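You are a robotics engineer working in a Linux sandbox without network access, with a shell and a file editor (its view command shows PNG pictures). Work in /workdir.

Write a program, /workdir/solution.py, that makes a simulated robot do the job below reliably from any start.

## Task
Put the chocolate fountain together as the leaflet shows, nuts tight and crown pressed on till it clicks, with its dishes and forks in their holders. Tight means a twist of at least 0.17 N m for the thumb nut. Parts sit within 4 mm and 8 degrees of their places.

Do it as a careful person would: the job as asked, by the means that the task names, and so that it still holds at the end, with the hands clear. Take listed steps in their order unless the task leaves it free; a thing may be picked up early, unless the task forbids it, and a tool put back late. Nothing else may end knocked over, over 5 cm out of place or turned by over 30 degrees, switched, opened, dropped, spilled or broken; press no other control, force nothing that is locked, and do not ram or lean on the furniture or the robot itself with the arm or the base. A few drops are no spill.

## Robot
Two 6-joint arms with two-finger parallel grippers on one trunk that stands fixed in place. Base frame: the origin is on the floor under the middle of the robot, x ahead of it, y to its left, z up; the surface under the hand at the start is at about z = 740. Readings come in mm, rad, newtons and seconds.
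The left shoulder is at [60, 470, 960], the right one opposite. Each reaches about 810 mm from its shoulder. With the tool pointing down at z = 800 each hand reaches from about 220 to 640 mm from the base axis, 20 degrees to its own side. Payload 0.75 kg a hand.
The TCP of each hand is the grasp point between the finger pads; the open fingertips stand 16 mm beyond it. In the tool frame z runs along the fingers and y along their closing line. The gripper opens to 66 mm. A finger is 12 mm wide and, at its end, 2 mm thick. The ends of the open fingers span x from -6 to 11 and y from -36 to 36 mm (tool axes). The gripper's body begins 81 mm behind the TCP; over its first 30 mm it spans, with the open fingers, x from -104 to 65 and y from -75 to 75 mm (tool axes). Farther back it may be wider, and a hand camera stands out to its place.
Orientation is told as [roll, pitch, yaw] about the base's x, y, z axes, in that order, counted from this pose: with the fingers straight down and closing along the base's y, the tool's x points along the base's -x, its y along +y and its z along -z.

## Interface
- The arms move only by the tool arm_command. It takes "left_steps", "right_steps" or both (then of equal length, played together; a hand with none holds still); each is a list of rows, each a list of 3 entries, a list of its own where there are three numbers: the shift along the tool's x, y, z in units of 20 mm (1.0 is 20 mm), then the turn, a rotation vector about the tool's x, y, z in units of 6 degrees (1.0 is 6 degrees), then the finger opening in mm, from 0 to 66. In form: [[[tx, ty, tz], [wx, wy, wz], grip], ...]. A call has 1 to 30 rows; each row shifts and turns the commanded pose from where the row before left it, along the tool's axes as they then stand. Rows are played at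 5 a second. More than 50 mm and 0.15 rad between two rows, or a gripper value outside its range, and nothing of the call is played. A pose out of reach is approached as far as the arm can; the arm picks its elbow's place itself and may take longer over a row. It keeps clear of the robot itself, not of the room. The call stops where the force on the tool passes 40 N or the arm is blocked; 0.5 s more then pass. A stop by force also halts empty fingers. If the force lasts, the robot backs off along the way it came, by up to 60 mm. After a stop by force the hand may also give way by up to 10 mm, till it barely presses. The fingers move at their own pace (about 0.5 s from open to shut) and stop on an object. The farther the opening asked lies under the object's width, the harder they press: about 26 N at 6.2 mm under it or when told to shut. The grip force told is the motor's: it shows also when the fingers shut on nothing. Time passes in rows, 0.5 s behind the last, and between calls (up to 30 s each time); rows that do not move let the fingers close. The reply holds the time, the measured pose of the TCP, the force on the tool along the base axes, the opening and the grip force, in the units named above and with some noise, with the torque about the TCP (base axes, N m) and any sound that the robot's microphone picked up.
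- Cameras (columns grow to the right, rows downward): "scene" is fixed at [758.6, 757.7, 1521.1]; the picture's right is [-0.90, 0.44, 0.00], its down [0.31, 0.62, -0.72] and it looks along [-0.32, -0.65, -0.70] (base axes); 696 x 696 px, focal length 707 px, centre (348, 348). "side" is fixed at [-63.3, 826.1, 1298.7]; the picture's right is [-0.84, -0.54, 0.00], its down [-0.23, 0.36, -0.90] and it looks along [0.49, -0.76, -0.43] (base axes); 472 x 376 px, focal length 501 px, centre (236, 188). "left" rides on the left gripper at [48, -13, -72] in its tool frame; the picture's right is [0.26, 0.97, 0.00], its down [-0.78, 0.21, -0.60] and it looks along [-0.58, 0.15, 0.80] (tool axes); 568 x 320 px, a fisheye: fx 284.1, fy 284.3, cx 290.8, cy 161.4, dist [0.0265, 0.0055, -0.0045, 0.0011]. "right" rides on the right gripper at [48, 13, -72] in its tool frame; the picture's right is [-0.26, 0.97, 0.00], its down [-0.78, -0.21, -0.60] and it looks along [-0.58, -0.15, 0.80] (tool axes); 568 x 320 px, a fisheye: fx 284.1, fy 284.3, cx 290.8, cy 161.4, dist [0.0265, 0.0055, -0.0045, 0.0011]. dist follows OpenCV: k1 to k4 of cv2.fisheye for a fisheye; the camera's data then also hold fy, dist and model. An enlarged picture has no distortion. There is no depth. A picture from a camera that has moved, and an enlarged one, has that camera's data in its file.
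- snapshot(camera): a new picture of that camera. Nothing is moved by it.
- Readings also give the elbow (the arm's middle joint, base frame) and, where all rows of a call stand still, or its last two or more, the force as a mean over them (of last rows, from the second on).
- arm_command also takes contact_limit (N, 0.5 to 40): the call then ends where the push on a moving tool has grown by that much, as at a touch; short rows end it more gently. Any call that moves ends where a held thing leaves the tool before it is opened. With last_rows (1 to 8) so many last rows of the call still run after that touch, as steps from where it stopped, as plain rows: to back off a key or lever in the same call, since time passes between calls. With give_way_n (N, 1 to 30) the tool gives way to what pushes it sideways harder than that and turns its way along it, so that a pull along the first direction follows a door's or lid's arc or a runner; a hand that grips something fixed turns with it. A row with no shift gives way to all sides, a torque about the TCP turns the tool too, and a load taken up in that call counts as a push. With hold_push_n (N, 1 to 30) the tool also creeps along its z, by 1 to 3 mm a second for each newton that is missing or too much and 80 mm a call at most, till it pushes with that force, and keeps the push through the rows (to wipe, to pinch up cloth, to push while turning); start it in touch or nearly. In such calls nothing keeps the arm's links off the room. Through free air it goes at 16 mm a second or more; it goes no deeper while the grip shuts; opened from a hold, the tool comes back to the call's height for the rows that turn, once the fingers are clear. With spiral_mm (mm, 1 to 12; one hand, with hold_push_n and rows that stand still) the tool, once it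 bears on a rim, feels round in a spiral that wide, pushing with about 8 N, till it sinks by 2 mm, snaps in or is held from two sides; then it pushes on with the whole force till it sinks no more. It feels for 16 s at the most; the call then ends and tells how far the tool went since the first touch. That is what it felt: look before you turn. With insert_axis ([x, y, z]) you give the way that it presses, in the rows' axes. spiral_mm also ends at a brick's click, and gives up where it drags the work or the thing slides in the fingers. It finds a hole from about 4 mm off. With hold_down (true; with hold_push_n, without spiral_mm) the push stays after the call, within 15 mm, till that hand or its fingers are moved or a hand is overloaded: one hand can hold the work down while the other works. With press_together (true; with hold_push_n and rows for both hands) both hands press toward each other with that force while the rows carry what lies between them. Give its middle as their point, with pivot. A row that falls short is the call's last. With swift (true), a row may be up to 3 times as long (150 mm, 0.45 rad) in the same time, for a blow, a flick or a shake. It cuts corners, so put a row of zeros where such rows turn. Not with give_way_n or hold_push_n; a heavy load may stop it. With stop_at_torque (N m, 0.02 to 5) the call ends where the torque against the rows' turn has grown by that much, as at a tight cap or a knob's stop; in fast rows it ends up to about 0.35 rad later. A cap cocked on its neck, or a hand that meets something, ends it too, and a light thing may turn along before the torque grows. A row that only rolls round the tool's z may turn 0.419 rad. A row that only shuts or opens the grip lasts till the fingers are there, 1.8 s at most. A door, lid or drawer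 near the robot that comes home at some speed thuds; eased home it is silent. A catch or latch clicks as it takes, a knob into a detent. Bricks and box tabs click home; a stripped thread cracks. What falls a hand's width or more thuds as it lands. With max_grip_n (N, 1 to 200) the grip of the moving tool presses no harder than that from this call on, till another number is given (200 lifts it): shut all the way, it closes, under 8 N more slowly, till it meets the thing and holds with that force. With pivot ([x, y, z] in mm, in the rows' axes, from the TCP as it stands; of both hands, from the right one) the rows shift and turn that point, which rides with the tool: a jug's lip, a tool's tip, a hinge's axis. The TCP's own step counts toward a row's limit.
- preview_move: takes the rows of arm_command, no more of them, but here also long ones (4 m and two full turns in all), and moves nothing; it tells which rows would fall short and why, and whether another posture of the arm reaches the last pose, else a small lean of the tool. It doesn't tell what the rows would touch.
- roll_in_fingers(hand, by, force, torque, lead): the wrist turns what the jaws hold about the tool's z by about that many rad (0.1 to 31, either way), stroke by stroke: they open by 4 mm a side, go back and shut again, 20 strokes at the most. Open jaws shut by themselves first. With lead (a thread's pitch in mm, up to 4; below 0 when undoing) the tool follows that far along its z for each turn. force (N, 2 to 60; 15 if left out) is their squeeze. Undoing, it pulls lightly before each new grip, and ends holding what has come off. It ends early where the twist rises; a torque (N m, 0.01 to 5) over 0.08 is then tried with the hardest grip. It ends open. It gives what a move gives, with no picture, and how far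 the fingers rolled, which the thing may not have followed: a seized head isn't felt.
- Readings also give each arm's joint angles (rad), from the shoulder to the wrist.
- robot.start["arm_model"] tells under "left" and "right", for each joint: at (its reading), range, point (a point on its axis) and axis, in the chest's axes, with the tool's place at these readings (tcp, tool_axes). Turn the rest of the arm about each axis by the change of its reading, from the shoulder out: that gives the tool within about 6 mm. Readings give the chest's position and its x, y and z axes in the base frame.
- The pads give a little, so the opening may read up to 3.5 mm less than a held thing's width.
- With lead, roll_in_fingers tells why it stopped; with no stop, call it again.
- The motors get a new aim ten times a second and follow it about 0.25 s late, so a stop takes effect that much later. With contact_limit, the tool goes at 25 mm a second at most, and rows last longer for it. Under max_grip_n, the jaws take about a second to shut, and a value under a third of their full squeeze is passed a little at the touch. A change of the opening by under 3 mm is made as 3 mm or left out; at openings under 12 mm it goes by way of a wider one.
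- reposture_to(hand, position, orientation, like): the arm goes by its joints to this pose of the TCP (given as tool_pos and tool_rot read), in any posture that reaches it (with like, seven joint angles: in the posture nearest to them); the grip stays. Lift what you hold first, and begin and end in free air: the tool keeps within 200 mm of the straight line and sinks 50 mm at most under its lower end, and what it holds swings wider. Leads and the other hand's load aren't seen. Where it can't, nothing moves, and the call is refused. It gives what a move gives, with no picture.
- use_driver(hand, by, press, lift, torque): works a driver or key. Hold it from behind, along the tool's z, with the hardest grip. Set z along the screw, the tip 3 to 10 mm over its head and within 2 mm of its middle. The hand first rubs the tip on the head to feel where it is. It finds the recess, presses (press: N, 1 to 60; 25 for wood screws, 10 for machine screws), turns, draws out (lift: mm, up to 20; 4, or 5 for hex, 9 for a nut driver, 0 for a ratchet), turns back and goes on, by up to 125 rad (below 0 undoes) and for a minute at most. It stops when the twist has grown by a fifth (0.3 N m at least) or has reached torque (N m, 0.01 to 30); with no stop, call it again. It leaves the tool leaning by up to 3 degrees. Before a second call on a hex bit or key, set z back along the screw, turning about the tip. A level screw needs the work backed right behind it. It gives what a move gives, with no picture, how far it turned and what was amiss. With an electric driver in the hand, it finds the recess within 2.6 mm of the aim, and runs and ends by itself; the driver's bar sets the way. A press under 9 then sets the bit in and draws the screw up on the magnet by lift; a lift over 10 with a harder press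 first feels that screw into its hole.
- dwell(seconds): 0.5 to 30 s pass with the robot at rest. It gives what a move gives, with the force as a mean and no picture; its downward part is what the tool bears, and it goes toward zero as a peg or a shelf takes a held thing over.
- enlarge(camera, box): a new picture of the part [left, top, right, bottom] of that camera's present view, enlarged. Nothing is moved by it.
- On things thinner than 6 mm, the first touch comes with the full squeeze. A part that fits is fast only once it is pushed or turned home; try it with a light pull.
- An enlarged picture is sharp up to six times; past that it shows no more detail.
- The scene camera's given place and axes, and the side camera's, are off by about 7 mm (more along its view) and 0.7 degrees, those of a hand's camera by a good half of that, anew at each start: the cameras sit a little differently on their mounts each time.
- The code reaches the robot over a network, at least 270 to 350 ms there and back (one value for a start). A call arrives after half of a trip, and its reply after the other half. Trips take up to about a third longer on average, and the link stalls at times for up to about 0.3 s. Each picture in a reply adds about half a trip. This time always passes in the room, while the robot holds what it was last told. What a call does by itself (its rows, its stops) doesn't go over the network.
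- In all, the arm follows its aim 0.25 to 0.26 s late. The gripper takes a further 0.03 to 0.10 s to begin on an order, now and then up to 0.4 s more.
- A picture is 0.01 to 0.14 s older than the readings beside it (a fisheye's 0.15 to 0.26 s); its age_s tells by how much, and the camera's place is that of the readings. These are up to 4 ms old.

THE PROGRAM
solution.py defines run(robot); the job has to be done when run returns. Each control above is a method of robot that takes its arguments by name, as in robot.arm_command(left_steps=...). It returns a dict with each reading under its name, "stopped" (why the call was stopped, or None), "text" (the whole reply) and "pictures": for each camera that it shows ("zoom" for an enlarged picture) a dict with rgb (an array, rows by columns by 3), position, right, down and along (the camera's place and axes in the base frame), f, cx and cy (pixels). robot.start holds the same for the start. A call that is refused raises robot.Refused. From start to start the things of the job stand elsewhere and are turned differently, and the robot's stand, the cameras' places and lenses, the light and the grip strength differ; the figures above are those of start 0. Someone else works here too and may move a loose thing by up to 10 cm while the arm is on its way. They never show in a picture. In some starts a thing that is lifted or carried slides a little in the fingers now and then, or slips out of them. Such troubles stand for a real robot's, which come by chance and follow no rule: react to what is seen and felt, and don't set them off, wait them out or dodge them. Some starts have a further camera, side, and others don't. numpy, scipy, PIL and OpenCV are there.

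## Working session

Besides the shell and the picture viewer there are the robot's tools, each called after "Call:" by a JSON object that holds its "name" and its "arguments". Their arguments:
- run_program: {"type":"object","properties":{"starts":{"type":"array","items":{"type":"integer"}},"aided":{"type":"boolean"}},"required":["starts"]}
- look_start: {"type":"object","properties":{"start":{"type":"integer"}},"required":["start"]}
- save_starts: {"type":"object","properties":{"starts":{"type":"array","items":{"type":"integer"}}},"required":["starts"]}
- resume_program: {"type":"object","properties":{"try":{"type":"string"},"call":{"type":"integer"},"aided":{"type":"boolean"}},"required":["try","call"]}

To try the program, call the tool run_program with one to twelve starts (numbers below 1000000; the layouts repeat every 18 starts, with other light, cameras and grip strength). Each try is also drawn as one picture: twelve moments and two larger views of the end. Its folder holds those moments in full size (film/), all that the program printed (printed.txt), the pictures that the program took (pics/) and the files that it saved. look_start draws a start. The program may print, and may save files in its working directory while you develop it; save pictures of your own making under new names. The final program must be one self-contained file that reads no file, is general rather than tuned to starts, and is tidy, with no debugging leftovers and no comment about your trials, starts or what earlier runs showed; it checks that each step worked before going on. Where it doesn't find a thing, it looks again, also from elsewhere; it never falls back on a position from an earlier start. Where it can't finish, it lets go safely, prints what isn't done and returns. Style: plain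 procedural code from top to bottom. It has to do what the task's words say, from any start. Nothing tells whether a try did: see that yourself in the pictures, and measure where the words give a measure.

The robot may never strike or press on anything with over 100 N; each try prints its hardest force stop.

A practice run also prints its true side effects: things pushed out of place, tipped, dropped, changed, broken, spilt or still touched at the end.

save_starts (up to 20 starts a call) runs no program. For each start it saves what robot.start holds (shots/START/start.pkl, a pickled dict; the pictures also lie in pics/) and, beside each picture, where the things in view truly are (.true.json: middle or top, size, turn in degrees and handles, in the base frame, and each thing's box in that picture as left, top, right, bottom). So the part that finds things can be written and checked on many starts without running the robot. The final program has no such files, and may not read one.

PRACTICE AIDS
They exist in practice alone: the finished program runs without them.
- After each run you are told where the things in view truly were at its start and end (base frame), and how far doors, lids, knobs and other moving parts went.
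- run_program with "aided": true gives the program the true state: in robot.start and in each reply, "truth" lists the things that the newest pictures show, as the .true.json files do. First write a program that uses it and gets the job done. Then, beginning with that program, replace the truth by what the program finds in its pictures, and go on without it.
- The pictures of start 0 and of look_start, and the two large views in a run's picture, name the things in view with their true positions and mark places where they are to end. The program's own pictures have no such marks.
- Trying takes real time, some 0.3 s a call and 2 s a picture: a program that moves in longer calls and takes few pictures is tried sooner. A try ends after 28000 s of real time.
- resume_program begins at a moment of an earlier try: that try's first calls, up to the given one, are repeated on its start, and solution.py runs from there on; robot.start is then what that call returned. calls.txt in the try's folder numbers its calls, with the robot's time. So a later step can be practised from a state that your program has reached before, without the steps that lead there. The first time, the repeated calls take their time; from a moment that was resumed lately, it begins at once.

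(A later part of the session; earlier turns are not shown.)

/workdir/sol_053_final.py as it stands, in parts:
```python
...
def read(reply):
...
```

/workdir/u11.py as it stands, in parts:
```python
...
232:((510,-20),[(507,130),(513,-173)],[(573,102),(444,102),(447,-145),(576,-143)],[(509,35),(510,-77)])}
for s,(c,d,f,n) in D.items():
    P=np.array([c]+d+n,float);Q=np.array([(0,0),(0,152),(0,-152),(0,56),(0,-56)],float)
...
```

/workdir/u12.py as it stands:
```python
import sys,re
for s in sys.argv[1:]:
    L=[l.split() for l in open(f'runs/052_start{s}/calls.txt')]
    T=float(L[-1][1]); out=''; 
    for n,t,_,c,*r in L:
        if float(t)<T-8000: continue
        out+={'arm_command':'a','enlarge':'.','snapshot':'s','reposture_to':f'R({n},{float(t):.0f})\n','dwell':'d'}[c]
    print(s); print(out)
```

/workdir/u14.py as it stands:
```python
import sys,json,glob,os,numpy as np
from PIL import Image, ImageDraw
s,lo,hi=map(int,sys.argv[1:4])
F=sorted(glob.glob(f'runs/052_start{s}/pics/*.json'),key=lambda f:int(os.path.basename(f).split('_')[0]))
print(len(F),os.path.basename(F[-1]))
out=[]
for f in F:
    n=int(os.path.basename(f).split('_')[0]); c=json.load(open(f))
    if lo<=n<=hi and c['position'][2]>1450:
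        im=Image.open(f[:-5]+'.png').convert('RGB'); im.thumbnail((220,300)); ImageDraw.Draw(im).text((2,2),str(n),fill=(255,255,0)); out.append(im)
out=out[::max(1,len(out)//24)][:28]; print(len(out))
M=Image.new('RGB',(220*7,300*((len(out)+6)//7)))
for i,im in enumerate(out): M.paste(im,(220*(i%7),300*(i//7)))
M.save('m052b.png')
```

Call:
{"name": "run_program", "arguments": {"starts": [234,237,238,239,240,243,244,245,246,249,251,254]}}

```text
start 234: the program ran to its end; ended at 2339 s after 1238 calls; force stops 0; side effects: none; picture: runs/053_start234/film.png
truly, at the start (base frame, mm): fountain bowl middle [549.0, 384.0, 770.0], turned 89.0 degrees; fountain tower middle [319.0, 385.0, 837.0], turned -104.0 degrees; fountain auger middle [660.0, -30.0, 845.0], turned -90.0 degrees; large fountain tier middle [581.0, -239.0, 769.0], turned -93.0 degrees; medium fountain tier middle [602.0, -394.0, 769.0], turned -155.0 degrees; small fountain tier middle [425.0, -227.0, 769.0], turned 113.0 degrees; sprinkle dish middle [350.0, -40.0, 770.0], turned -90.0 degrees; sprinkle dish middle [306.0, -235.0, 770.0], turned 94.0 degrees; dipping fork middle [658.0, 208.0, 831.0], turned -90.0 degrees; dipping fork middle [660.0, 150.0, 831.0], turned -90.0 degrees; dipping fork middle [658.0, 88.0, 831.0], turned -90.0 degrees; dipping fork middle [659.0, 28.0, 831.0], turned -90.0 degrees; thumb nut middle [291.0, 195.0, 753.0], turned 79.0 degrees; thumb nut middle [308.0, 245.0, 759.0], turned -57.0 degrees; fountain crown middle [369.0, 241.0, 775.0], turned -37.0 degrees; fountain base middle [515.0, 30.0, 798.0], turned -90.0 degrees
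truly, at the end (base frame, mm): fountain bowl middle [508.0, 30.0, 840.0], turned 92.0 degrees; fountain tower middle [508.0, 30.0, 910.0], turned -88.0 degrees; fountain auger middle [507.0, 31.0, 921.0], turned -86.0 degrees; large fountain tier middle [509.0, 31.0, 886.0], turned -2.0 degrees; medium fountain tier middle [508.0, 30.0, 922.0], turned -78.0 degrees; small fountain tier middle [509.0, 31.0, 958.0], turned -161.0 degrees; sprinkle dish middle [507.0, 181.0, 782.0], turned -89.0 degrees; sprinkle dish middle [511.0, -122.0, 782.0], turned -146.0 degrees; dipping fork middle [571.0, 154.0, 843.0], turned -114.0 degrees; dipping fork middle [443.0, 152.0, 843.0], turned -180.0 degrees; dipping fork middle [446.0, -96.0, 843.0], turned -103.0 degrees; dipping fork middle [573.0, -93.0, 843.0], turned -85.0 degrees; thumb nut middle [507.0, 86.0, 837.0], turned 155.0 degrees; thumb nut middle [509.0, -26.0, 837.0], turned -160.0 degrees; fountain crown middle [508.0, 30.0, 1008.0], turned 37.0 degrees
Trouble: the left arm was stopped in row 10 (left hand): the held thing left the tool; the commanded pose is now the measured one
Trouble: the left arm was stopped in row 11 (left hand): the held thing left the tool; the commanded pose is now the measured one
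The fountain is complete.

start 237: the program ran to its end; ended at 2073 s after 1184 calls; force stops 0; side effects: none; picture: runs/053_start237/film.png
truly, at the start (base frame, mm): fountain bowl middle [576.0, 366.0, 770.0], turned -54.0 degrees; fountain tower middle [375.0, 370.0, 837.0], turned -90.0 degrees; fountain auger middle [660.0, -30.0, 845.0], turned -90.0 degrees; large fountain tier middle [595.0, -280.0, 769.0], turned -90.0 degrees; medium fountain tier middle [439.0, -399.0, 769.0], turned 95.0 degrees; small fountain tier middle [333.0, -230.0, 769.0], turned -116.0 degrees; sprinkle dish middle [329.0, -20.0, 770.0], turned 61.0 degrees; sprinkle dish middle [438.0, -261.0, 770.0], turned 157.0 degrees; dipping fork middle [659.0, 208.0, 831.0], turned -90.0 degrees; dipping fork middle [660.0, 150.0, 831.0], turned -90.0 degrees; dipping fork middle [659.0, 88.0, 831.0], turned -90.0 degrees; dipping fork middle [659.0, 28.0, 831.0], turned -90.0 degrees; thumb nut middle [330.0, 251.0, 759.0], turned -36.0 degrees; thumb nut middle [395.0, 148.0, 759.0], turned -136.0 degrees; fountain crown middle [315.0, 62.0, 775.0], turned 47.0 degrees; fountain base middle [515.0, 30.0, 798.0], turned -90.0 degrees
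truly, at the end (base frame, mm): fountain bowl middle [508.0, 31.0, 840.0], turned -87.0 degrees; fountain tower middle [508.0, 31.0, 910.0], turned -87.0 degrees; fountain auger middle [508.0, 31.0, 921.0], turned -70.0 degrees; large fountain tier middle [508.0, 31.0, 886.0], turned -73.0 degrees; medium fountain tier middle [508.0, 31.0, 922.0], turned -158.0 degrees; small fountain tier middle [508.0, 31.0, 958.0], turned -24.0 degrees; sprinkle dish middle [503.0, 182.0, 782.0], turned 63.0 degrees; sprinkle dish middle [514.0, -120.0, 782.0], turned 84.0 degrees; dipping fork middle [568.0, 157.0, 843.0], turned -112.0 degrees; dipping fork middle [439.0, 153.0, 843.0], turned -174.0 degrees; dipping fork middle [449.0, -96.0, 843.0], turned -98.0 degrees; dipping fork middle [577.0, -91.0, 843.0], turned -79.0 degrees; thumb nut middle [506.0, 86.0, 837.0], turned 163.0 degrees; thumb nut middle [510.0, -26.0, 837.0], turned 118.0 degrees; fountain crown middle [508.0, 31.0, 1008.0], turned 124.0 degrees
Trouble: the nut is not where it was
The fountain is complete.

start 238: the program ran to its end; ended at 2327 s after 1210 calls; force stops 0; side effects: none; picture: runs/053_start238/film.png
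truly, at the start (base frame, mm): fountain bowl middle [605.0, 399.0, 770.0], turned 40.0 degrees; fountain tower middle [402.0, 334.0, 837.0], turned -84.0 degrees; fountain auger middle [660.0, -30.0, 845.0], turned -90.0 degrees; large fountain tier middle [595.0, -280.0, 769.0], turned -90.0 degrees; medium fountain tier middle [375.0, -382.0, 769.0], turned 58.0 degrees; small fountain tier middle [377.0, -232.0, 769.0], turned -156.0 degrees; sprinkle dish middle [350.0, -40.0, 770.0], turned -90.0 degrees; sprinkle dish middle [338.0, 33.0, 770.0], turned -7.0 degrees; dipping fork middle [659.0, 208.0, 831.0], turned -90.0 degrees; dipping fork middle [660.0, 150.0, 831.0], turned -90.0 degrees; dipping fork middle [659.0, 88.0, 831.0], turned -90.0 degrees; dipping fork middle [659.0, 28.0, 831.0], turned -90.0 degrees; thumb nut middle [368.0, 118.0, 759.0], turned 104.0 degrees; thumb nut middle [315.0, 350.0, 759.0], turned -24.0 degrees; fountain crown middle [309.0, 154.0, 775.0], turned -148.0 degrees; fountain base middle [515.0, 30.0, 798.0], turned -90.0 degrees
truly, at the end (base frame, mm): fountain bowl middle [487.0, 45.0, 840.0], turned 99.0 degrees; fountain tower middle [487.0, 45.0, 910.0], turned -81.0 degrees; fountain auger middle [487.0, 44.0, 921.0], turned -134.0 degrees; large fountain tier middle [487.0, 45.0, 886.0], turned -128.0 degrees; medium fountain tier middle [487.0, 45.0, 922.0], turned -173.0 degrees; small fountain tier middle [487.0, 46.0, 958.0], turned 137.0 degrees; sprinkle dish middle [509.0, -106.0, 782.0], turned -82.0 degrees; sprinkle dish middle [467.0, 195.0, 782.0], turned -60.0 degrees; dipping fork middle [534.0, 175.0, 843.0], turned -125.0 degrees; dipping fork middle [407.0, 158.0, 843.0], turned 168.0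 degrees; dipping fork middle [440.0, -87.0, 843.0], turned -87.0 degrees; dipping fork middle [568.0, -69.0, 843.0], turned -78.0 degrees; thumb nut middle [495.0, -11.0, 837.0], turned 18.0 degrees; thumb nut middle [480.0, 100.0, 837.0], turned -23.0 degrees; fountain crown middle [487.0, 45.0, 1008.0], turned -64.0 degrees
Trouble: the left nut is not seen on its stud
The fountain is complete.

start 239: the program ran to its end; ended at 2123 s after 1177 calls; force stops 0; side effects: none; picture: runs/053_start239/film.png
truly, at the start (base frame, mm): fountain bowl middle [566.0, 303.0, 770.0], turned -89.0 degrees; fountain tower middle [328.0, 311.0, 837.0], turned 8.0 degrees; fountain auger middle [610.0, -80.0, 845.0], turned -90.0 degrees; large fountain tier middle [504.0, -302.0, 769.0], turned 5.0 degrees; medium fountain tier middle [321.0, -450.0, 769.0], turned 166.0 degrees; small fountain tier middle [327.0, -291.0, 769.0], turned 105.0 degrees; sprinkle dish middle [254.0, 81.0, 770.0], turned 88.0 degrees; sprinkle dish middle [300.0, -180.0, 770.0], turned -90.0 degrees; dipping fork middle [608.0, 158.0, 831.0], turned -90.0 degrees; dipping fork middle [610.0, 100.0, 831.0], turned -90.0 degrees; dipping fork middle [608.0, 38.0, 831.0], turned -90.0 degrees; dipping fork middle [609.0, -22.0, 831.0], turned -90.0 degrees; thumb nut middle [331.0, 86.0, 759.0], turned 21.0 degrees; thumb nut middle [292.0, 199.0, 759.0], turned 128.0 degrees; fountain crown middle [266.0, 10.0, 775.0], turned 19.0 degrees; fountain base middle [465.0, -20.0, 798.0], turned -90.0 degrees
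truly, at the end (base frame, mm): fountain bowl middle [457.0, -21.0, 840.0], turned -88.0 degrees; fountain tower middle [457.0, -21.0, 910.0], turned 92.0 degrees; fountain auger middle [457.0, -20.0, 921.0], turned -65.0 degrees; large fountain tier middle [458.0, -20.0, 886.0], turned 5.0 degrees; medium fountain tier middle [457.0, -21.0, 922.0], turned -14.0 degrees; small fountain tier middle [458.0, -21.0, 958.0], turned 1.0 degrees; sprinkle dish middle [457.0, 130.0, 782.0], turned -137.0 degrees; sprinkle dish middle [460.0, -173.0, 782.0], turned 166.0 degrees; dipping fork middle [521.0, 103.0, 843.0], turned -113.0 degrees; dipping fork middle [391.0, 102.0, 843.0], turned 167.0 degrees; dipping fork middle [395.0, -145.0, 843.0], turned -110.0 degrees; dipping fork middle [522.0, -144.0, 843.0], turned -84.0 degrees; thumb nut middle [458.0, -78.0, 837.0], turned 68.0 degrees; thumb nut middle [457.0, 34.0, 837.0], turned 170.0 degrees; fountain crown middle [457.0, -21.0, 1008.0], turned 5.0 degrees; truffle middle [500.0, 683.0, 748.0], turned 36.0 degrees
The fountain is complete.

start 240: the program ran to its end; ended at 2133 s after 1132 calls; force stops 0; side effects: none; picture: runs/053_start240/film.png
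truly, at the start (base frame, mm): fountain bowl middle [617.0, 356.0, 770.0], turned 12.0 degrees; fountain tower middle [422.0, 369.0, 837.0], turned 116.0 degrees; fountain auger middle [660.0, -30.0, 845.0], turned -90.0 degrees; large fountain tier middle [595.0, -280.0, 769.0], turned -90.0 degrees; medium fountain tier middle [433.0, -364.0, 769.0], turned -18.0 degrees; small fountain tier middle [439.0, -231.0, 769.0], turned 73.0 degrees; sprinkle dish middle [368.0, -37.0, 770.0], turned -18.0 degrees; sprinkle dish middle [386.0, 121.0, 770.0], turned 173.0 degrees; dipping fork middle [658.0, 208.0, 831.0], turned -90.0 degrees; dipping fork middle [660.0, 153.0, 831.0], turned -90.0 degrees; dipping fork middle [659.0, 88.0, 831.0], turned -90.0 degrees; dipping fork middle [659.0, 28.0, 831.0], turned -90.0 degrees; thumb nut middle [290.0, 123.0, 753.0], turned -14.0 degrees; thumb nut middle [305.0, 385.0, 759.0], turned 42.0 degrees; fountain crown middle [339.0, 207.0, 775.0], turned -133.0 degrees; fountain base middle [515.0, 30.0, 798.0], turned -90.0 degrees
truly, at the end (base frame, mm): fountain bowl middle [503.0, 24.0, 840.0], turned -91.0 degrees; fountain tower middle [503.0, 24.0, 910.0], turned 89.0 degrees; fountain auger middle [504.0, 24.0, 921.0], turned -86.0 degrees; large fountain tier middle [503.0, 24.0, 886.0], turned -77.0 degrees; medium fountain tier middle [503.0, 24.0, 922.0], turned -110.0 degrees; small fountain tier middle [503.0, 24.0, 958.0], turned -5.0 degrees; sprinkle dish middle [498.0, -128.0, 782.0], turned -20.0 degrees; sprinkle dish middle [509.0, 175.0, 782.0], turned 125.0 degrees; dipping fork middle [571.0, 144.0, 843.0], turned -113.0 degrees; dipping fork middle [442.0, 149.0, 843.0], turned 163.0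 degrees; dipping fork middle [434.0, -98.0, 843.0], turned -106.0 degrees; dipping fork middle [563.0, -104.0, 843.0], turned -81.0 degrees; thumb nut middle [504.0, 79.0, 837.0], turned -2.0 degrees; thumb nut middle [501.0, -33.0, 837.0], turned 74.0 degrees; fountain crown middle [503.0, 24.0, 1008.0], turned -15.0 degrees
The fountain is complete.

start 243: the program ran to its end; ended at 2440 s after 1249 calls; force stops 0; side effects: none; picture: runs/053_start243/film.png
truly, at the start (base frame, mm): fountain bowl middle [611.0, 352.0, 770.0], turned 69.0 degrees; fountain tower middle [378.0, 246.0, 837.0], turned -27.0 degrees; fountain auger middle [660.0, -80.0, 845.0], turned -90.0 degrees; large fountain tier middle [572.0, -307.0, 769.0], turned -95.0 degrees; medium fountain tier middle [535.0, -490.0, 769.0], turned -61.0 degrees; small fountain tier middle [340.0, -289.0, 769.0], turned -142.0 degrees; sprinkle dish middle [333.0, -76.0, 770.0], turned 76.0 degrees; sprinkle dish middle [445.0, -354.0, 770.0], turned -151.0 degrees; dipping fork middle [658.0, 158.0, 831.0], turned -90.0 degrees; dipping fork middle [660.0, 103.0, 831.0], turned -90.0 degrees; dipping fork middle [658.0, 38.0, 831.0], turned -90.0 degrees; dipping fork middle [658.0, -22.0, 831.0], turned -90.0 degrees; thumb nut middle [287.0, 120.0, 752.0], turned 88.0 degrees; thumb nut middle [344.0, 358.0, 759.0], turned -7.0 degrees; fountain crown middle [320.0, -1.0, 775.0], turned -109.0 degrees; fountain base middle [515.0, -20.0, 798.0], turned -90.0 degrees
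truly, at the end (base frame, mm): fountain bowl middle [499.0, -10.0, 840.0], turned 94.0 degrees; fountain tower middle [499.0, -10.0, 910.0], turned -86.0 degrees; fountain auger middle [498.0, -10.0, 921.0], turned -77.0 degrees; large fountain tier middle [500.0, -10.0, 886.0], turned -65.0 degrees; medium fountain tier middle [499.0, -10.0, 922.0], turned 75.0 degrees; small fountain tier middle [500.0, -10.0, 958.0], turned -62.0 degrees; sprinkle dish middle [492.0, 140.0, 782.0], turned 80.0 degrees; sprinkle dish middle [509.0, -162.0, 782.0], turned -13.0 degrees; dipping fork middle [556.0, 117.0, 843.0], turned -118.0 degrees; dipping fork middle [429.0, 110.0, 843.0], turned 161.0 degrees; dipping fork middle [442.0, -137.0, 843.0], turned 136.0 degrees; dipping fork middle [570.0, -131.0, 843.0], turned -78.0 degrees; thumb nut middle [496.0, 45.0, 837.0], turned 138.0 degrees; thumb nut middle [502.0, -67.0, 837.0], turned 56.0 degrees; fountain crown middle [499.0, -10.0, 1008.0], turned -46.0 degrees
Trouble: the left arm was stopped in row 12 (left hand): the held thing left the tool; the commanded pose is now the measured one
The fountain is complete.

start 244: the program ran to its end; ended at 2229 s after 1212 calls; force stops 0; side effects: none; picture: runs/053_start244/film.png
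truly, at the start (base frame, mm): fountain bowl middle [580.0, 385.0, 770.0], turned -179.0 degrees; fountain tower middle [386.0, 402.0, 837.0], turned -117.0 degrees; fountain auger middle [660.0, -30.0, 845.0], turned -90.0 degrees; large fountain tier middle [595.0, -280.0, 769.0], turned -90.0 degrees; medium fountain tier middle [518.0, -429.0, 769.0], turned -58.0 degrees; small fountain tier middle [345.0, -275.0, 769.0], turned -146.0 degrees; sprinkle dish middle [334.0, -40.0, 770.0], turned 18.0 degrees; sprinkle dish middle [477.0, -271.0, 770.0], turned -108.0 degrees; dipping fork middle [658.0, 208.0, 831.0], turned -90.0 degrees; dipping fork middle [660.0, 153.0, 831.0], turned -90.0 degrees; dipping fork middle [659.0, 88.0, 831.0], turned -90.0 degrees; dipping fork middle [659.0, 28.0, 831.0], turned -90.0 degrees; thumb nut middle [291.0, 98.0, 753.0], turned 80.0 degrees; thumb nut middle [410.0, 283.0, 759.0], turned 159.0 degrees; fountain crown middle [382.0, 223.0, 775.0], turned -82.0 degrees; fountain base middle [515.0, 30.0, 798.0], turned -90.0 degrees
truly, at the end (base frame, mm): fountain bowl middle [504.0, 33.0, 840.0], turned 93.0 degrees; fountain tower middle [504.0, 33.0, 910.0], turned -87.0 degrees; fountain auger middle [504.0, 33.0, 921.0], turned -68.0 degrees; large fountain tier middle [505.0, 33.0, 886.0], turned 17.0 degrees; medium fountain tier middle [504.0, 32.0, 922.0], turned 34.0 degrees; small fountain tier middle [504.0, 34.0, 958.0], turned -54.0 degrees; sprinkle dish middle [498.0, 185.0, 782.0], turned 21.0 degrees; sprinkle dish middle [511.0, -120.0, 782.0], turned -1.0 degrees; dipping fork middle [563.0, 160.0, 843.0], turned -122.0 degrees; dipping fork middle [435.0, 154.0, 843.0], turned -94.0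 degrees; dipping fork middle [445.0, -93.0, 843.0], turned -96.0 degrees; dipping fork middle [574.0, -91.0, 843.0], turned -83.0 degrees; thumb nut middle [502.0, 89.0, 837.0], turned -174.0 degrees; thumb nut middle [506.0, -23.0, 837.0], turned -138.0 degrees; fountain crown middle [504.0, 33.0, 1008.0], turned -170.0 degrees
The fountain is complete.

start 245: the program ran to its end; ended at 2583 s after 1443 calls; force stops 3, the hardest at 47 N; side effects: none; picture: runs/053_start245/film.png
truly, at the start (base frame, mm): fountain bowl middle [565.0, 392.0, 770.0], turned -111.0 degrees; fountain tower middle [375.0, 370.0, 837.0], turned -90.0 degrees; fountain auger middle [660.0, -30.0, 845.0], turned -90.0 degrees; large fountain tier middle [595.0, -280.0, 769.0], turned -90.0 degrees; medium fountain tier middle [526.0, -426.0, 769.0], turned 97.0 degrees; small fountain tier middle [425.0, -245.0, 769.0], turned -90.0 degrees; sprinkle dish middle [349.0, -76.0, 770.0], turned -139.0 degrees; sprinkle dish middle [370.0, -329.0, 770.0], turned 0.0 degrees; dipping fork middle [659.0, 208.0, 831.0], turned -90.0 degrees; dipping fork middle [660.0, 150.0, 831.0], turned -90.0 degrees; dipping fork middle [659.0, 88.0, 831.0], turned -90.0 degrees; dipping fork middle [659.0, 28.0, 831.0], turned -90.0 degrees; thumb nut middle [399.0, 35.0, 759.0], turned 18.0 degrees; thumb nut middle [279.0, 160.0, 753.0], turned -90.0 degrees; fountain crown middle [302.0, -214.0, 775.0], turned 168.0 degrees; fountain base middle [515.0, 30.0, 798.0], turned -90.0 degrees
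truly, at the end (base frame, mm): fountain bowl middle [499.0, 31.0, 840.0], turned -86.0 degrees; fountain tower middle [499.0, 31.0, 910.0], turned -86.0 degrees; fountain auger middle [498.0, 31.0, 921.0], turned -57.0 degrees; large fountain tier middle [500.0, 31.0, 886.0], turned 2.0 degrees; medium fountain tier middle [499.0, 32.0, 922.0], turned -168.0 degrees; small fountain tier middle [499.0, 32.0, 958.0], turned 18.0 degrees; sprinkle dish middle [492.0, 182.0, 782.0], turned 179.0 degrees; sprinkle dish middle [507.0, -120.0, 782.0], turned 138.0 degrees; dipping fork middle [557.0, 158.0, 843.0], turned -115.0 degrees; dipping fork middle [429.0, 152.0, 843.0], turned 175.0 degrees; dipping fork middle [441.0, -97.0, 843.0], turned -96.0 degrees; dipping fork middle [568.0, -90.0, 843.0], turned -80.0 degrees; thumb nut middle [502.0, -25.0, 837.0], turned 93.0 degrees; thumb nut middle [496.0, 87.0, 837.0], turned -81.0 degrees; fountain crown middle [499.0, 31.0, 1008.0], turned -68.0 degrees
Trouble: the right arm was stopped in row 27 (right hand): the force on the tool passed its limit at 40 N (the readings are from after the stop); the commanded pose is now the measured one
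Trouble: the right arm was stopped in row 12 (right hand): the arm was blocked; the commanded pose is now the measured one
Trouble: the right arm was stopped in row 5 (right hand): the force on the tool passed its limit at 47 N (the readings are from after the stop); the commanded pose is now the measured one
Trouble: the right arm was stopped in row 17 (right hand): the force on the tool passed its limit at 40 N (the readings are from after the stop); the commanded pose is now the measured one
Trouble: the auger is not where it was
The fountain is complete.

start 246: the program ran to its end; ended at 2495 s after 1315 calls; force stops 0; side effects: none; picture: runs/053_start246/film.png
truly, at the start (base frame, mm): fountain bowl middle [570.0, 408.0, 770.0], turned -10.0 degrees; fountain tower middle [344.0, 346.0, 837.0], turned -123.0 degrees; fountain auger middle [660.0, -30.0, 845.0], turned -90.0 degrees; large fountain tier middle [595.0, -280.0, 769.0], turned -90.0 degrees; medium fountain tier middle [476.0, -456.0, 769.0], turned 66.0 degrees; small fountain tier middle [444.0, -304.0, 769.0], turned 159.0 degrees; sprinkle dish middle [352.0, -335.0, 770.0], turned -7.0 degrees; sprinkle dish middle [330.0, 58.0, 770.0], turned -41.0 degrees; dipping fork middle [659.0, 208.0, 831.0], turned -90.0 degrees; dipping fork middle [661.0, 153.0, 831.0], turned -90.0 degrees; dipping fork middle [659.0, 88.0, 831.0], turned -90.0 degrees; dipping fork middle [659.0, 28.0, 831.0], turned -90.0 degrees; thumb nut middle [330.0, 191.0, 759.0], turned -47.0 degrees; thumb nut middle [389.0, -184.0, 759.0], turned -6.0 degrees; fountain crown middle [328.0, -198.0, 775.0], turned 112.0 degrees; fountain base middle [515.0, 30.0, 798.0], turned -90.0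 degrees
truly, at the end (base frame, mm): fountain bowl middle [511.0, 30.0, 840.0], turned -87.0 degrees; fountain tower middle [510.0, 30.0, 910.0], turned -88.0 degrees; fountain auger middle [510.0, 31.0, 921.0], turned -123.0 degrees; large fountain tier middle [511.0, 30.0, 886.0], turned 1.0 degrees; medium fountain tier middle [509.0, 30.0, 922.0], turned -160.0 degrees; small fountain tier middle [509.0, 30.0, 958.0], turned 97.0 degrees; sprinkle dish middle [516.0, -122.0, 782.0], turned -95.0 degrees; sprinkle dish middle [506.0, 180.0, 782.0], turned -40.0 degrees; dipping fork middle [570.0, 156.0, 843.0], turned -114.0 degrees; dipping fork middle [443.0, 151.0, 843.0], turned -98.0 degrees; dipping fork middle [450.0, -97.0, 843.0], turned -65.0 degrees; dipping fork middle [579.0, -92.0, 843.0], turned -93.0 degrees; thumb nut middle [509.0, 85.0, 837.0], turned -5.0 degrees; thumb nut middle [512.0, -27.0, 837.0], turned -26.0 degrees; fountain crown middle [510.0, 30.0, 1008.0], turned -141.0 degrees
Trouble: the fork does not come up with the hand
The fountain is complete.

start 249: the program ran to its end; ended at 2094 s after 1193 calls; force stops 0; side effects: none; picture: runs/053_start249/film.png
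truly, at the start (base frame, mm): fountain bowl middle [575.0, 388.0, 770.0], turned 35.0 degrees; fountain tower middle [351.0, 326.0, 837.0], turned -80.0 degrees; fountain auger middle [660.0, -30.0, 845.0], turned -90.0 degrees; large fountain tier middle [616.0, -306.0, 769.0], turned 2.0 degrees; medium fountain tier middle [465.0, -380.0, 769.0], turned -90.0 degrees; small fountain tier middle [330.0, -341.0, 769.0], turned -161.0 degrees; sprinkle dish middle [371.0, -40.0, 770.0], turned 150.0 degrees; sprinkle dish middle [465.0, -217.0, 770.0], turned 8.0 degrees; dipping fork middle [659.0, 208.0, 831.0], turned -90.0 degrees; dipping fork middle [661.0, 153.0, 831.0], turned -90.0 degrees; dipping fork middle [659.0, 88.0, 831.0], turned -90.0 degrees; dipping fork middle [659.0, 28.0, 831.0], turned -90.0 degrees; thumb nut middle [397.0, 176.0, 759.0], turned -49.0 degrees; thumb nut middle [284.0, 22.0, 752.0], turned 88.0 degrees; fountain crown middle [338.0, -246.0, 775.0], turned 130.0 degrees; fountain base middle [515.0, 30.0, 798.0], turned -90.0 degrees
truly, at the end (base frame, mm): fountain bowl middle [514.0, 30.0, 840.0], turned 92.0 degrees; fountain tower middle [514.0, 30.0, 910.0], turned -88.0 degrees; fountain auger middle [514.0, 30.0, 921.0], turned -86.0 degrees; large fountain tier middle [514.0, 30.0, 886.0], turned 18.0 degrees; medium fountain tier middle [514.0, 31.0, 922.0], turned 16.0 degrees; small fountain tier middle [514.0, 31.0, 958.0], turned 139.0 degrees; sprinkle dish middle [513.0, 181.0, 782.0], turned 106.0 degrees; sprinkle dish middle [516.0, -122.0, 782.0], turned 84.0 degrees; dipping fork middle [577.0, 155.0, 843.0], turned -115.0 degrees; dipping fork middle [449.0, 153.0, 843.0], turned -98.0 degrees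; dipping fork middle [452.0, -94.0, 843.0], turned -96.0 degrees; dipping fork middle [580.0, -93.0, 843.0], turned -85.0 degrees; thumb nut middle [514.0, -26.0, 837.0], turned -144.0 degrees; thumb nut middle [513.0, 86.0, 837.0], turned -155.0 degrees; fountain crown middle [514.0, 30.0, 1008.0], turned 27.0 degrees
The fountain is complete.

start 251: the program ran to its end; ended at 2844 s after 1535 calls; force stops 0; side effects: none; picture: runs/053_start251/film.png
truly, at the start (base frame, mm): fountain bowl middle [554.0, 344.0, 770.0], turned -180.0 degrees; fountain tower middle [375.0, 370.0, 837.0], turned -90.0 degrees; fountain auger middle [660.0, -30.0, 845.0], turned -90.0 degrees; large fountain tier middle [595.0, -280.0, 769.0], turned -90.0 degrees; medium fountain tier middle [478.0, -431.0, 769.0], turned 57.0 degrees; small fountain tier middle [330.0, -337.0, 769.0], turned -113.0 degrees; sprinkle dish middle [313.0, -54.0, 770.0], turned 154.0 degrees; sprinkle dish middle [354.0, 153.0, 770.0], turned 176.0 degrees; dipping fork middle [659.0, 208.0, 831.0], turned -90.0 degrees; dipping fork middle [660.0, 150.0, 831.0], turned -90.0 degrees; dipping fork middle [659.0, 88.0, 831.0], turned -90.0 degrees; dipping fork middle [659.0, 28.0, 831.0], turned -90.0 degrees; thumb nut middle [305.0, 419.0, 759.0], turned -36.0 degrees; thumb nut middle [357.0, -190.0, 759.0], turned -10.0 degrees; fountain crown middle [380.0, 246.0, 775.0], turned -1.0 degrees; fountain base middle [515.0, 30.0, 798.0], turned -90.0 degrees
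truly, at the end (base frame, mm): fountain bowl middle [498.0, 32.0, 840.0], turned 93.0 degrees; fountain tower middle [498.0, 32.0, 910.0], turned -87.0 degrees; fountain auger middle [498.0, 31.0, 921.0], turned -74.0 degrees; large fountain tier middle [498.0, 33.0, 886.0], turned -132.0 degrees; medium fountain tier middle [497.0, 32.0, 922.0], turned -165.0 degrees; small fountain tier middle [498.0, 33.0, 958.0], turned -4.0 degrees; sprinkle dish middle [505.0, -119.0, 782.0], turned 96.0 degrees; sprinkle dish middle [492.0, 183.0, 782.0], turned -76.0 degrees; dipping fork middle [660.0, 204.0, 831.0], turned -97.0 degrees; dipping fork middle [662.0, 149.0, 831.0], turned -90.0 degrees; dipping fork middle [660.0, 85.0, 831.0], turned -97.0 degrees; dipping fork middle [431.0, -192.0, 758.0], turned 32.0 degrees; thumb nut middle [496.0, 88.0, 837.0], turned -23.0 degrees; thumb nut middle [500.0, -24.0, 837.0], turned -51.0 degrees; fountain crown middle [498.0, 32.0, 1008.0], turned 47.0 degrees
Trouble: the fork does not go home
Trouble: the fork does not go home
Trouble: the fork sits badly in the right hand
Trouble: no hand can bring the fork to its place
Trouble: no hand can bring the fork to its place
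Trouble: no hand can bring the fork to its place
Trouble: no hand can bring the fork to its place
Trouble: no hand can bring the fork to its place
Trouble: no hand can bring the fork to its place
Trouble: no hand can bring the fork to its place
Not done: fork, fork, fork, fork

start 254: the program ran to its end; ended at 2546 s after 1486 calls; force stops 0; side effects: none; picture: runs/053_start254/film.png
truly, at the start (base frame, mm): fountain bowl middle [595.0, 357.0, 770.0], turned 102.0 degrees; fountain tower middle [357.0, 308.0, 837.0], turned 103.0 degrees; fountain auger middle [660.0, -30.0, 845.0], turned -90.0 degrees; large fountain tier middle [595.0, -280.0, 769.0], turned -90.0 degrees; medium fountain tier middle [401.0, -383.0, 769.0], turned 46.0 degrees; small fountain tier middle [388.0, -219.0, 769.0], turned 101.0 degrees; sprinkle dish middle [364.0, -12.0, 770.0], turned -175.0 degrees; sprinkle dish middle [380.0, -100.0, 770.0], turned 77.0 degrees; dipping fork middle [658.0, 208.0, 831.0], turned -90.0 degrees; dipping fork middle [660.0, 153.0, 831.0], turned -90.0 degrees; dipping fork middle [659.0, 88.0, 831.0], turned -90.0 degrees; dipping fork middle [659.0, 28.0, 831.0], turned -90.0 degrees; thumb nut middle [442.0, 292.0, 759.0], turned -80.0 degrees; thumb nut middle [450.0, 363.0, 759.0], turned 79.0 degrees; fountain crown middle [316.0, 68.0, 775.0], turned -98.0 degrees; fountain base middle [515.0, 30.0, 798.0], turned -90.0 degrees
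truly, at the end (base frame, mm): fountain bowl middle [501.0, 32.0, 840.0], turned 93.0 degrees; fountain tower middle [501.0, 32.0, 910.0], turned 93.0 degrees; fountain auger middle [502.0, 32.0, 921.0], turned -74.0 degrees; large fountain tier middle [502.0, 33.0, 886.0], turned -72.0 degrees; medium fountain tier middle [502.0, 33.0, 922.0], turned -27.0 degrees; small fountain tier middle [502.0, 33.0, 958.0], turned 14.0 degrees; sprinkle dish middle [497.0, 183.0, 782.0], turned 157.0 degrees; sprinkle dish middle [507.0, -120.0, 782.0], turned 124.0 degrees; dipping fork middle [560.0, 157.0, 843.0], turned -113.0 degrees; dipping fork middle [434.0, 154.0, 843.0], turned -97.0 degrees; dipping fork middle [444.0, -94.0, 843.0], turned -102.0 degrees; dipping fork middle [569.0, -89.0, 843.0], turned -84.0 degrees; thumb nut middle [503.0, -24.0, 837.0], turned -75.0 degrees; thumb nut middle [499.0, 88.0, 837.0], turned 104.0 degrees; fountain crown middle [501.0, 32.0, 1008.0], turned -5.0 degrees
Trouble: the left arm was stopped in row 4 (left hand): the held thing left the tool; the commanded pose is now the measured one
Trouble: the fork sits badly in the left hand
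The fountain is complete.
```

```bash
cd /workdir && python3 - <<'EOF'
s=open('u11.py').read()
a=s.index('D={'); b=s.index('for s,(c')
D='''D={234:((508,30),[(507,181),(511,-122)],[(571,154),(443,152),(446,-96),(573,-93)],[(507,86),(509,-26)]),
237:((508,31),[(503,182),(514,-120)],[(568,157),(439,153),(449,-96),(577,-91)],[(506,86),(510,-26)]),
238:((487,45),[(467,195),(509,-106)],[(534,175),(407,158),(440,-87),(568,-69)],[(480,100),(495,-11)]),
239:((457,-21),[(457,130),(460,-173)],[(521,103),(391,102),(395,-145),(522,-144)],[(457,34),(458,-78)]),
240:((503,24),[(509,175),(498,-128)],[(571,144),(442,149),(434,-98),(563,-104)],[(504,79),(501,-33)]),
243:((499,-10),[(492,140),(509,-162)],[(556,117),(429,110),(442,-137),(570,-131)],[(496,45),(502,-67)]),
244:((504,33),[(498,185),(511,-120)],[(563,160),(435,154),(445,-93),(574,-91)],[(502,89),(506,-23)]),
245:((499,31),[(492,182),(507,-120)],[(557,158),(429,152),(441,-97),(568,-90)],[(496,87),(502,-25)]),
246:((510,30),[(506,180),(516,-122)],[(570,156),(443,151),(450,-97),(579,-92)],[(509,85),(512,-27)]),
249:((514,30),[(513,181),(516,-122)],[(577,155),(449,153),(452,-94),(580,-93)],[(513,86),(514,-26)]),
254:((501,32),[(497,183),(507,-120)],[(560,157),(434,154),(444,-94),(569,-89)],[(499,88),(503,-24)])}
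'''
open('u15.py','w').write(s[:a]+D+s[b:])
EOF
python3 u15.py; sed -i 's/052_start/053_start/' u12.py u14.py; python3 u12.py 251 | tail -12 | cut -c1-700; python3 u12.py 245 | cut -c1-420 | sed -E 's/(a{5,}\.)(a{5,}\.){3,}/<strokes>/g' | sed -n 8,16p
```

```text
234 yaw 0.8 rest 1.0 fork middles [0.7 1.  0.9 1.1]
237 yaw 2.1 rest 1.3 fork middles [0.4 1.1 0.4 0.3]
238 yaw 7.9 rest 0.7 fork middles [1.2 0.6 1.3 0.4]
239 yaw 0.6 rest 1.0 fork middles [0.4 1.6 1.2 1.4]
240 yaw -2.0 rest 1.0 fork middles [1.1 1.5 0.7 1.3]
243 yaw 3.2 rest 1.3 fork middles [0.7 0.6 1.3 0.4]
244 yaw 2.4 rest 1.0 fork middles [0.6 0.1 0.9 2.7]
245 yaw 2.9 rest 0.9 fork middles [0.1 0.4 1.1 1.4]
246 yaw 1.9 rest 1.2 fork middles [1.  0.4 0.7 0.8]
249 yaw 0.6 rest 0.9 fork middles [0.6 0.3 1.1 1. ]
254 yaw 1.9 rest 1.0 fork middles [1.5 0.8 2.4 1.1]
..a.a.aaaaa.aa....aa...aaaaa...aa...aaR(709,1317)
..a.a.aaaaaa.aa....aa...aaaaa...aa...aR(748,1385)
..a.a.aaaaaa.aa....aa...aaaaaaaaaaaa...aa...aR(794,1465)
..a.a.aaaa.a....aa...aaaaa...aa...aaaaaaaaaaaR(840,1544)
..a.a.aaaaaa.a....a...aaa...aa...aR(875,1606)
..a.a.aaaaaa.a....aa...aaa...aa...aR(911,1668)
......aa.a.aaaaaaa...a......a.....aaaaa...a......aa.....aaaaaaa...aa..a..aaa.a..........aa.........aaa.........a.....a...aa..aa.a..........aa.........aaa.........a.........a...aa..a..aaa..........a.........aaaa.........a.........a...aa..a..aaa..........aa.........aaaa.........a.........a...aa..a..aaa.a..........aa.........aaaaa.........a.........a...aa..a..aaa..........aa.........aa.........a.........a...aa..a..aaa..........aa.........aaaaa.........a.........a...aa..a..aaa..........aa.........aaaa.........a.........a...aa..a..aaa.......aa......aaaa......a......a.......aaaaR(1491,2524)
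..a...aR(1499,2540)
..a.a.aR(1507,2591)
..a.a.aR(1515,2632)
..a.a.aR(1523,2689)
............
..aa.a.a.aaaa.a.aaaaaa.a.a.aaaaaa.a....aa...aaaaa...aa...aa.<strokes>aaaR(382,747)
........a.aR(394,769)
aa.a.aaaaaaa.aa....a...aaaaa...aa...aa.<strokes>aaR(667,1310)
..........a.a.aaaaaa.a....aa...aaaaaa...a...aa.a....aa...aaaaaaaaaaaR(736,1445)
..a.aR(742,1466)
..a...aR(750,1488)
..a.a.aaaaa.aa....aa...aaaaa...aa...aR(788,1558)
..a.a.aaaa.a....a...aaaaa...aa...aR(823,1622)
..a.a.aaaaaa.aa....aa...aaaaaaaaa...aa...aR(866,1697)
```

View /workdir/runs/053_start251/film.png

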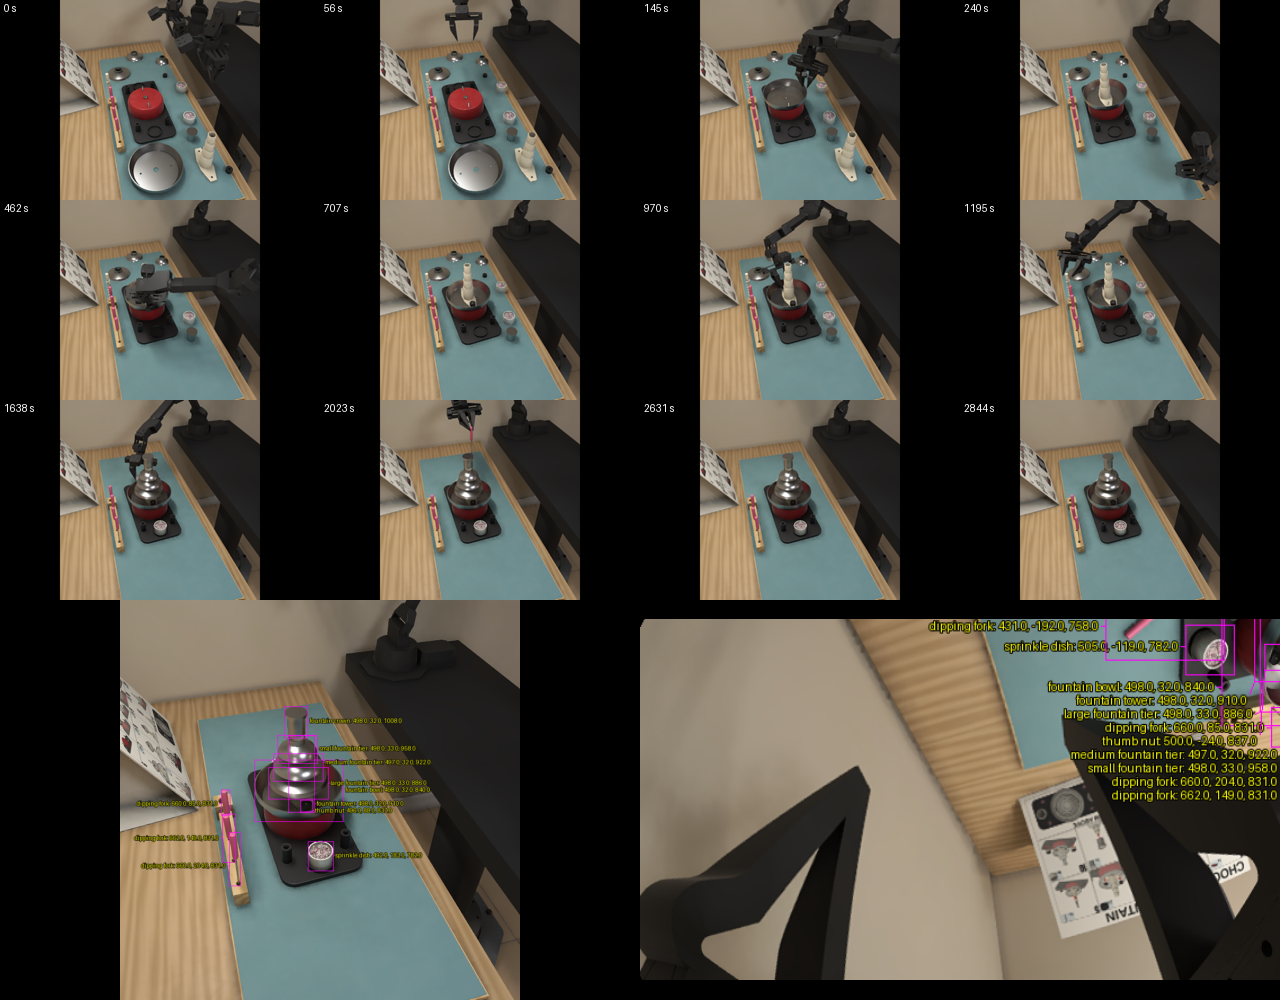

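```bash
cd /workdir && sed -i "s/c\['position'\]\[2\]>1450/c['position'][2]>1380/" u14.py && python3 u14.py 245 715 815; cmp solution.py runs/053_start254/solution.py && echo same; wc -l solution.py; grep -n -E "open\(|pickle|truth|say\(|note\(|checkpoint|# dev|# final|import " solution.py; grep -n -i -E "#.*(start [0-9]|trial|earlier|run [0-9])" solution.py; sed -n 1,22p solution.py
```

```text
537 1513_zoom.json
15
same
2312 solution.py
6:import itertools
8:import numpy as np
9:import cv2
10:from scipy.spatial import ConvexHull
11:from scipy.spatial.transform import Rotation
"""Put the chocolate fountain together: bowl, tower, nuts, auger, tiers, crown, dishes and forks.

All poses are 4 x 4 matrices in mm, told in the frame of the fountain's base with z = 0 on the mat. Things are found by
fitting their shapes to the edges in the pictures. The cameras and the soft arms are calibrated on the base at each start.
"""
import itertools

import numpy as np
import cv2
from scipy.spatial import ConvexHull
from scipy.spatial.transform import Rotation


# ---------------------------------------------------------------- frames

EX, EY, EZ = np.eye(3)
DOWN = np.diag([-1.0, 1.0, -1.0])
RAD = np.pi / 180
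norm = np.linalg.norm


def unit(v):
```

View /workdir/m052b.png

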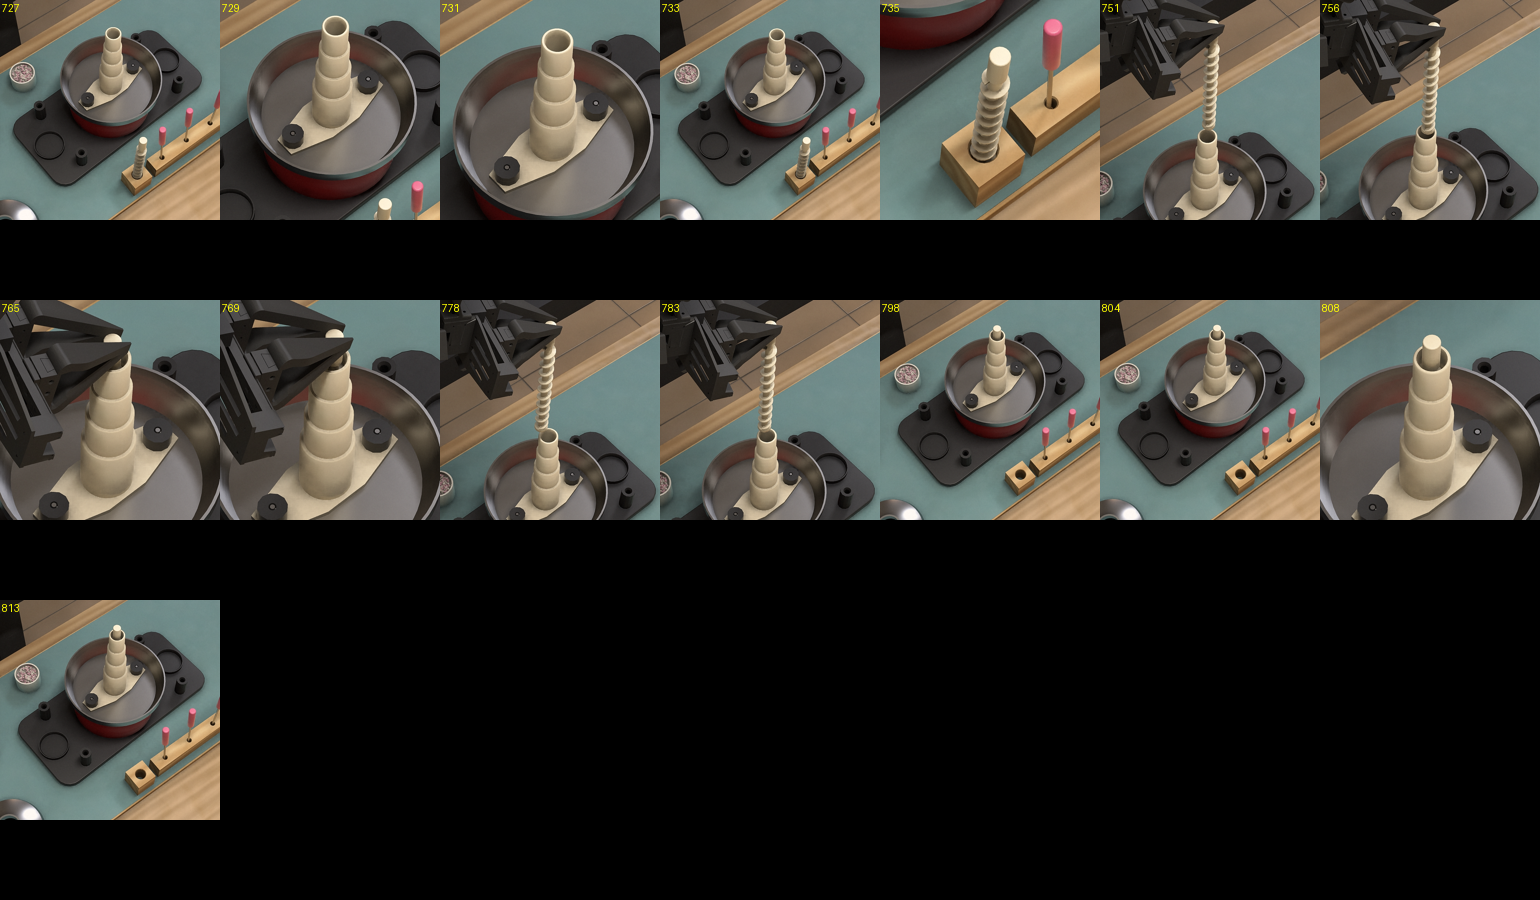

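View /workdir/runs/053_start245/film.png

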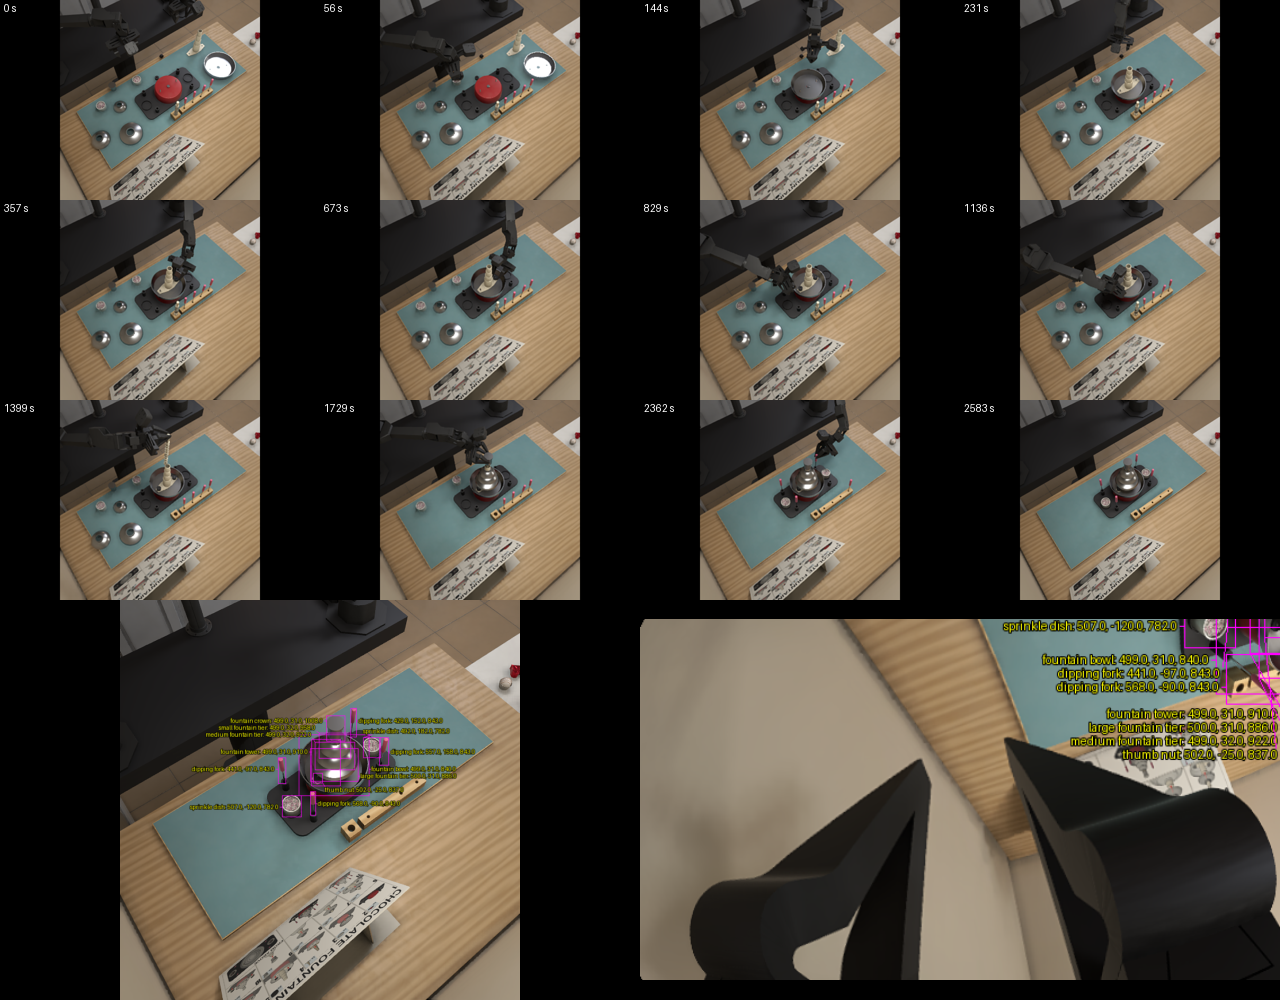

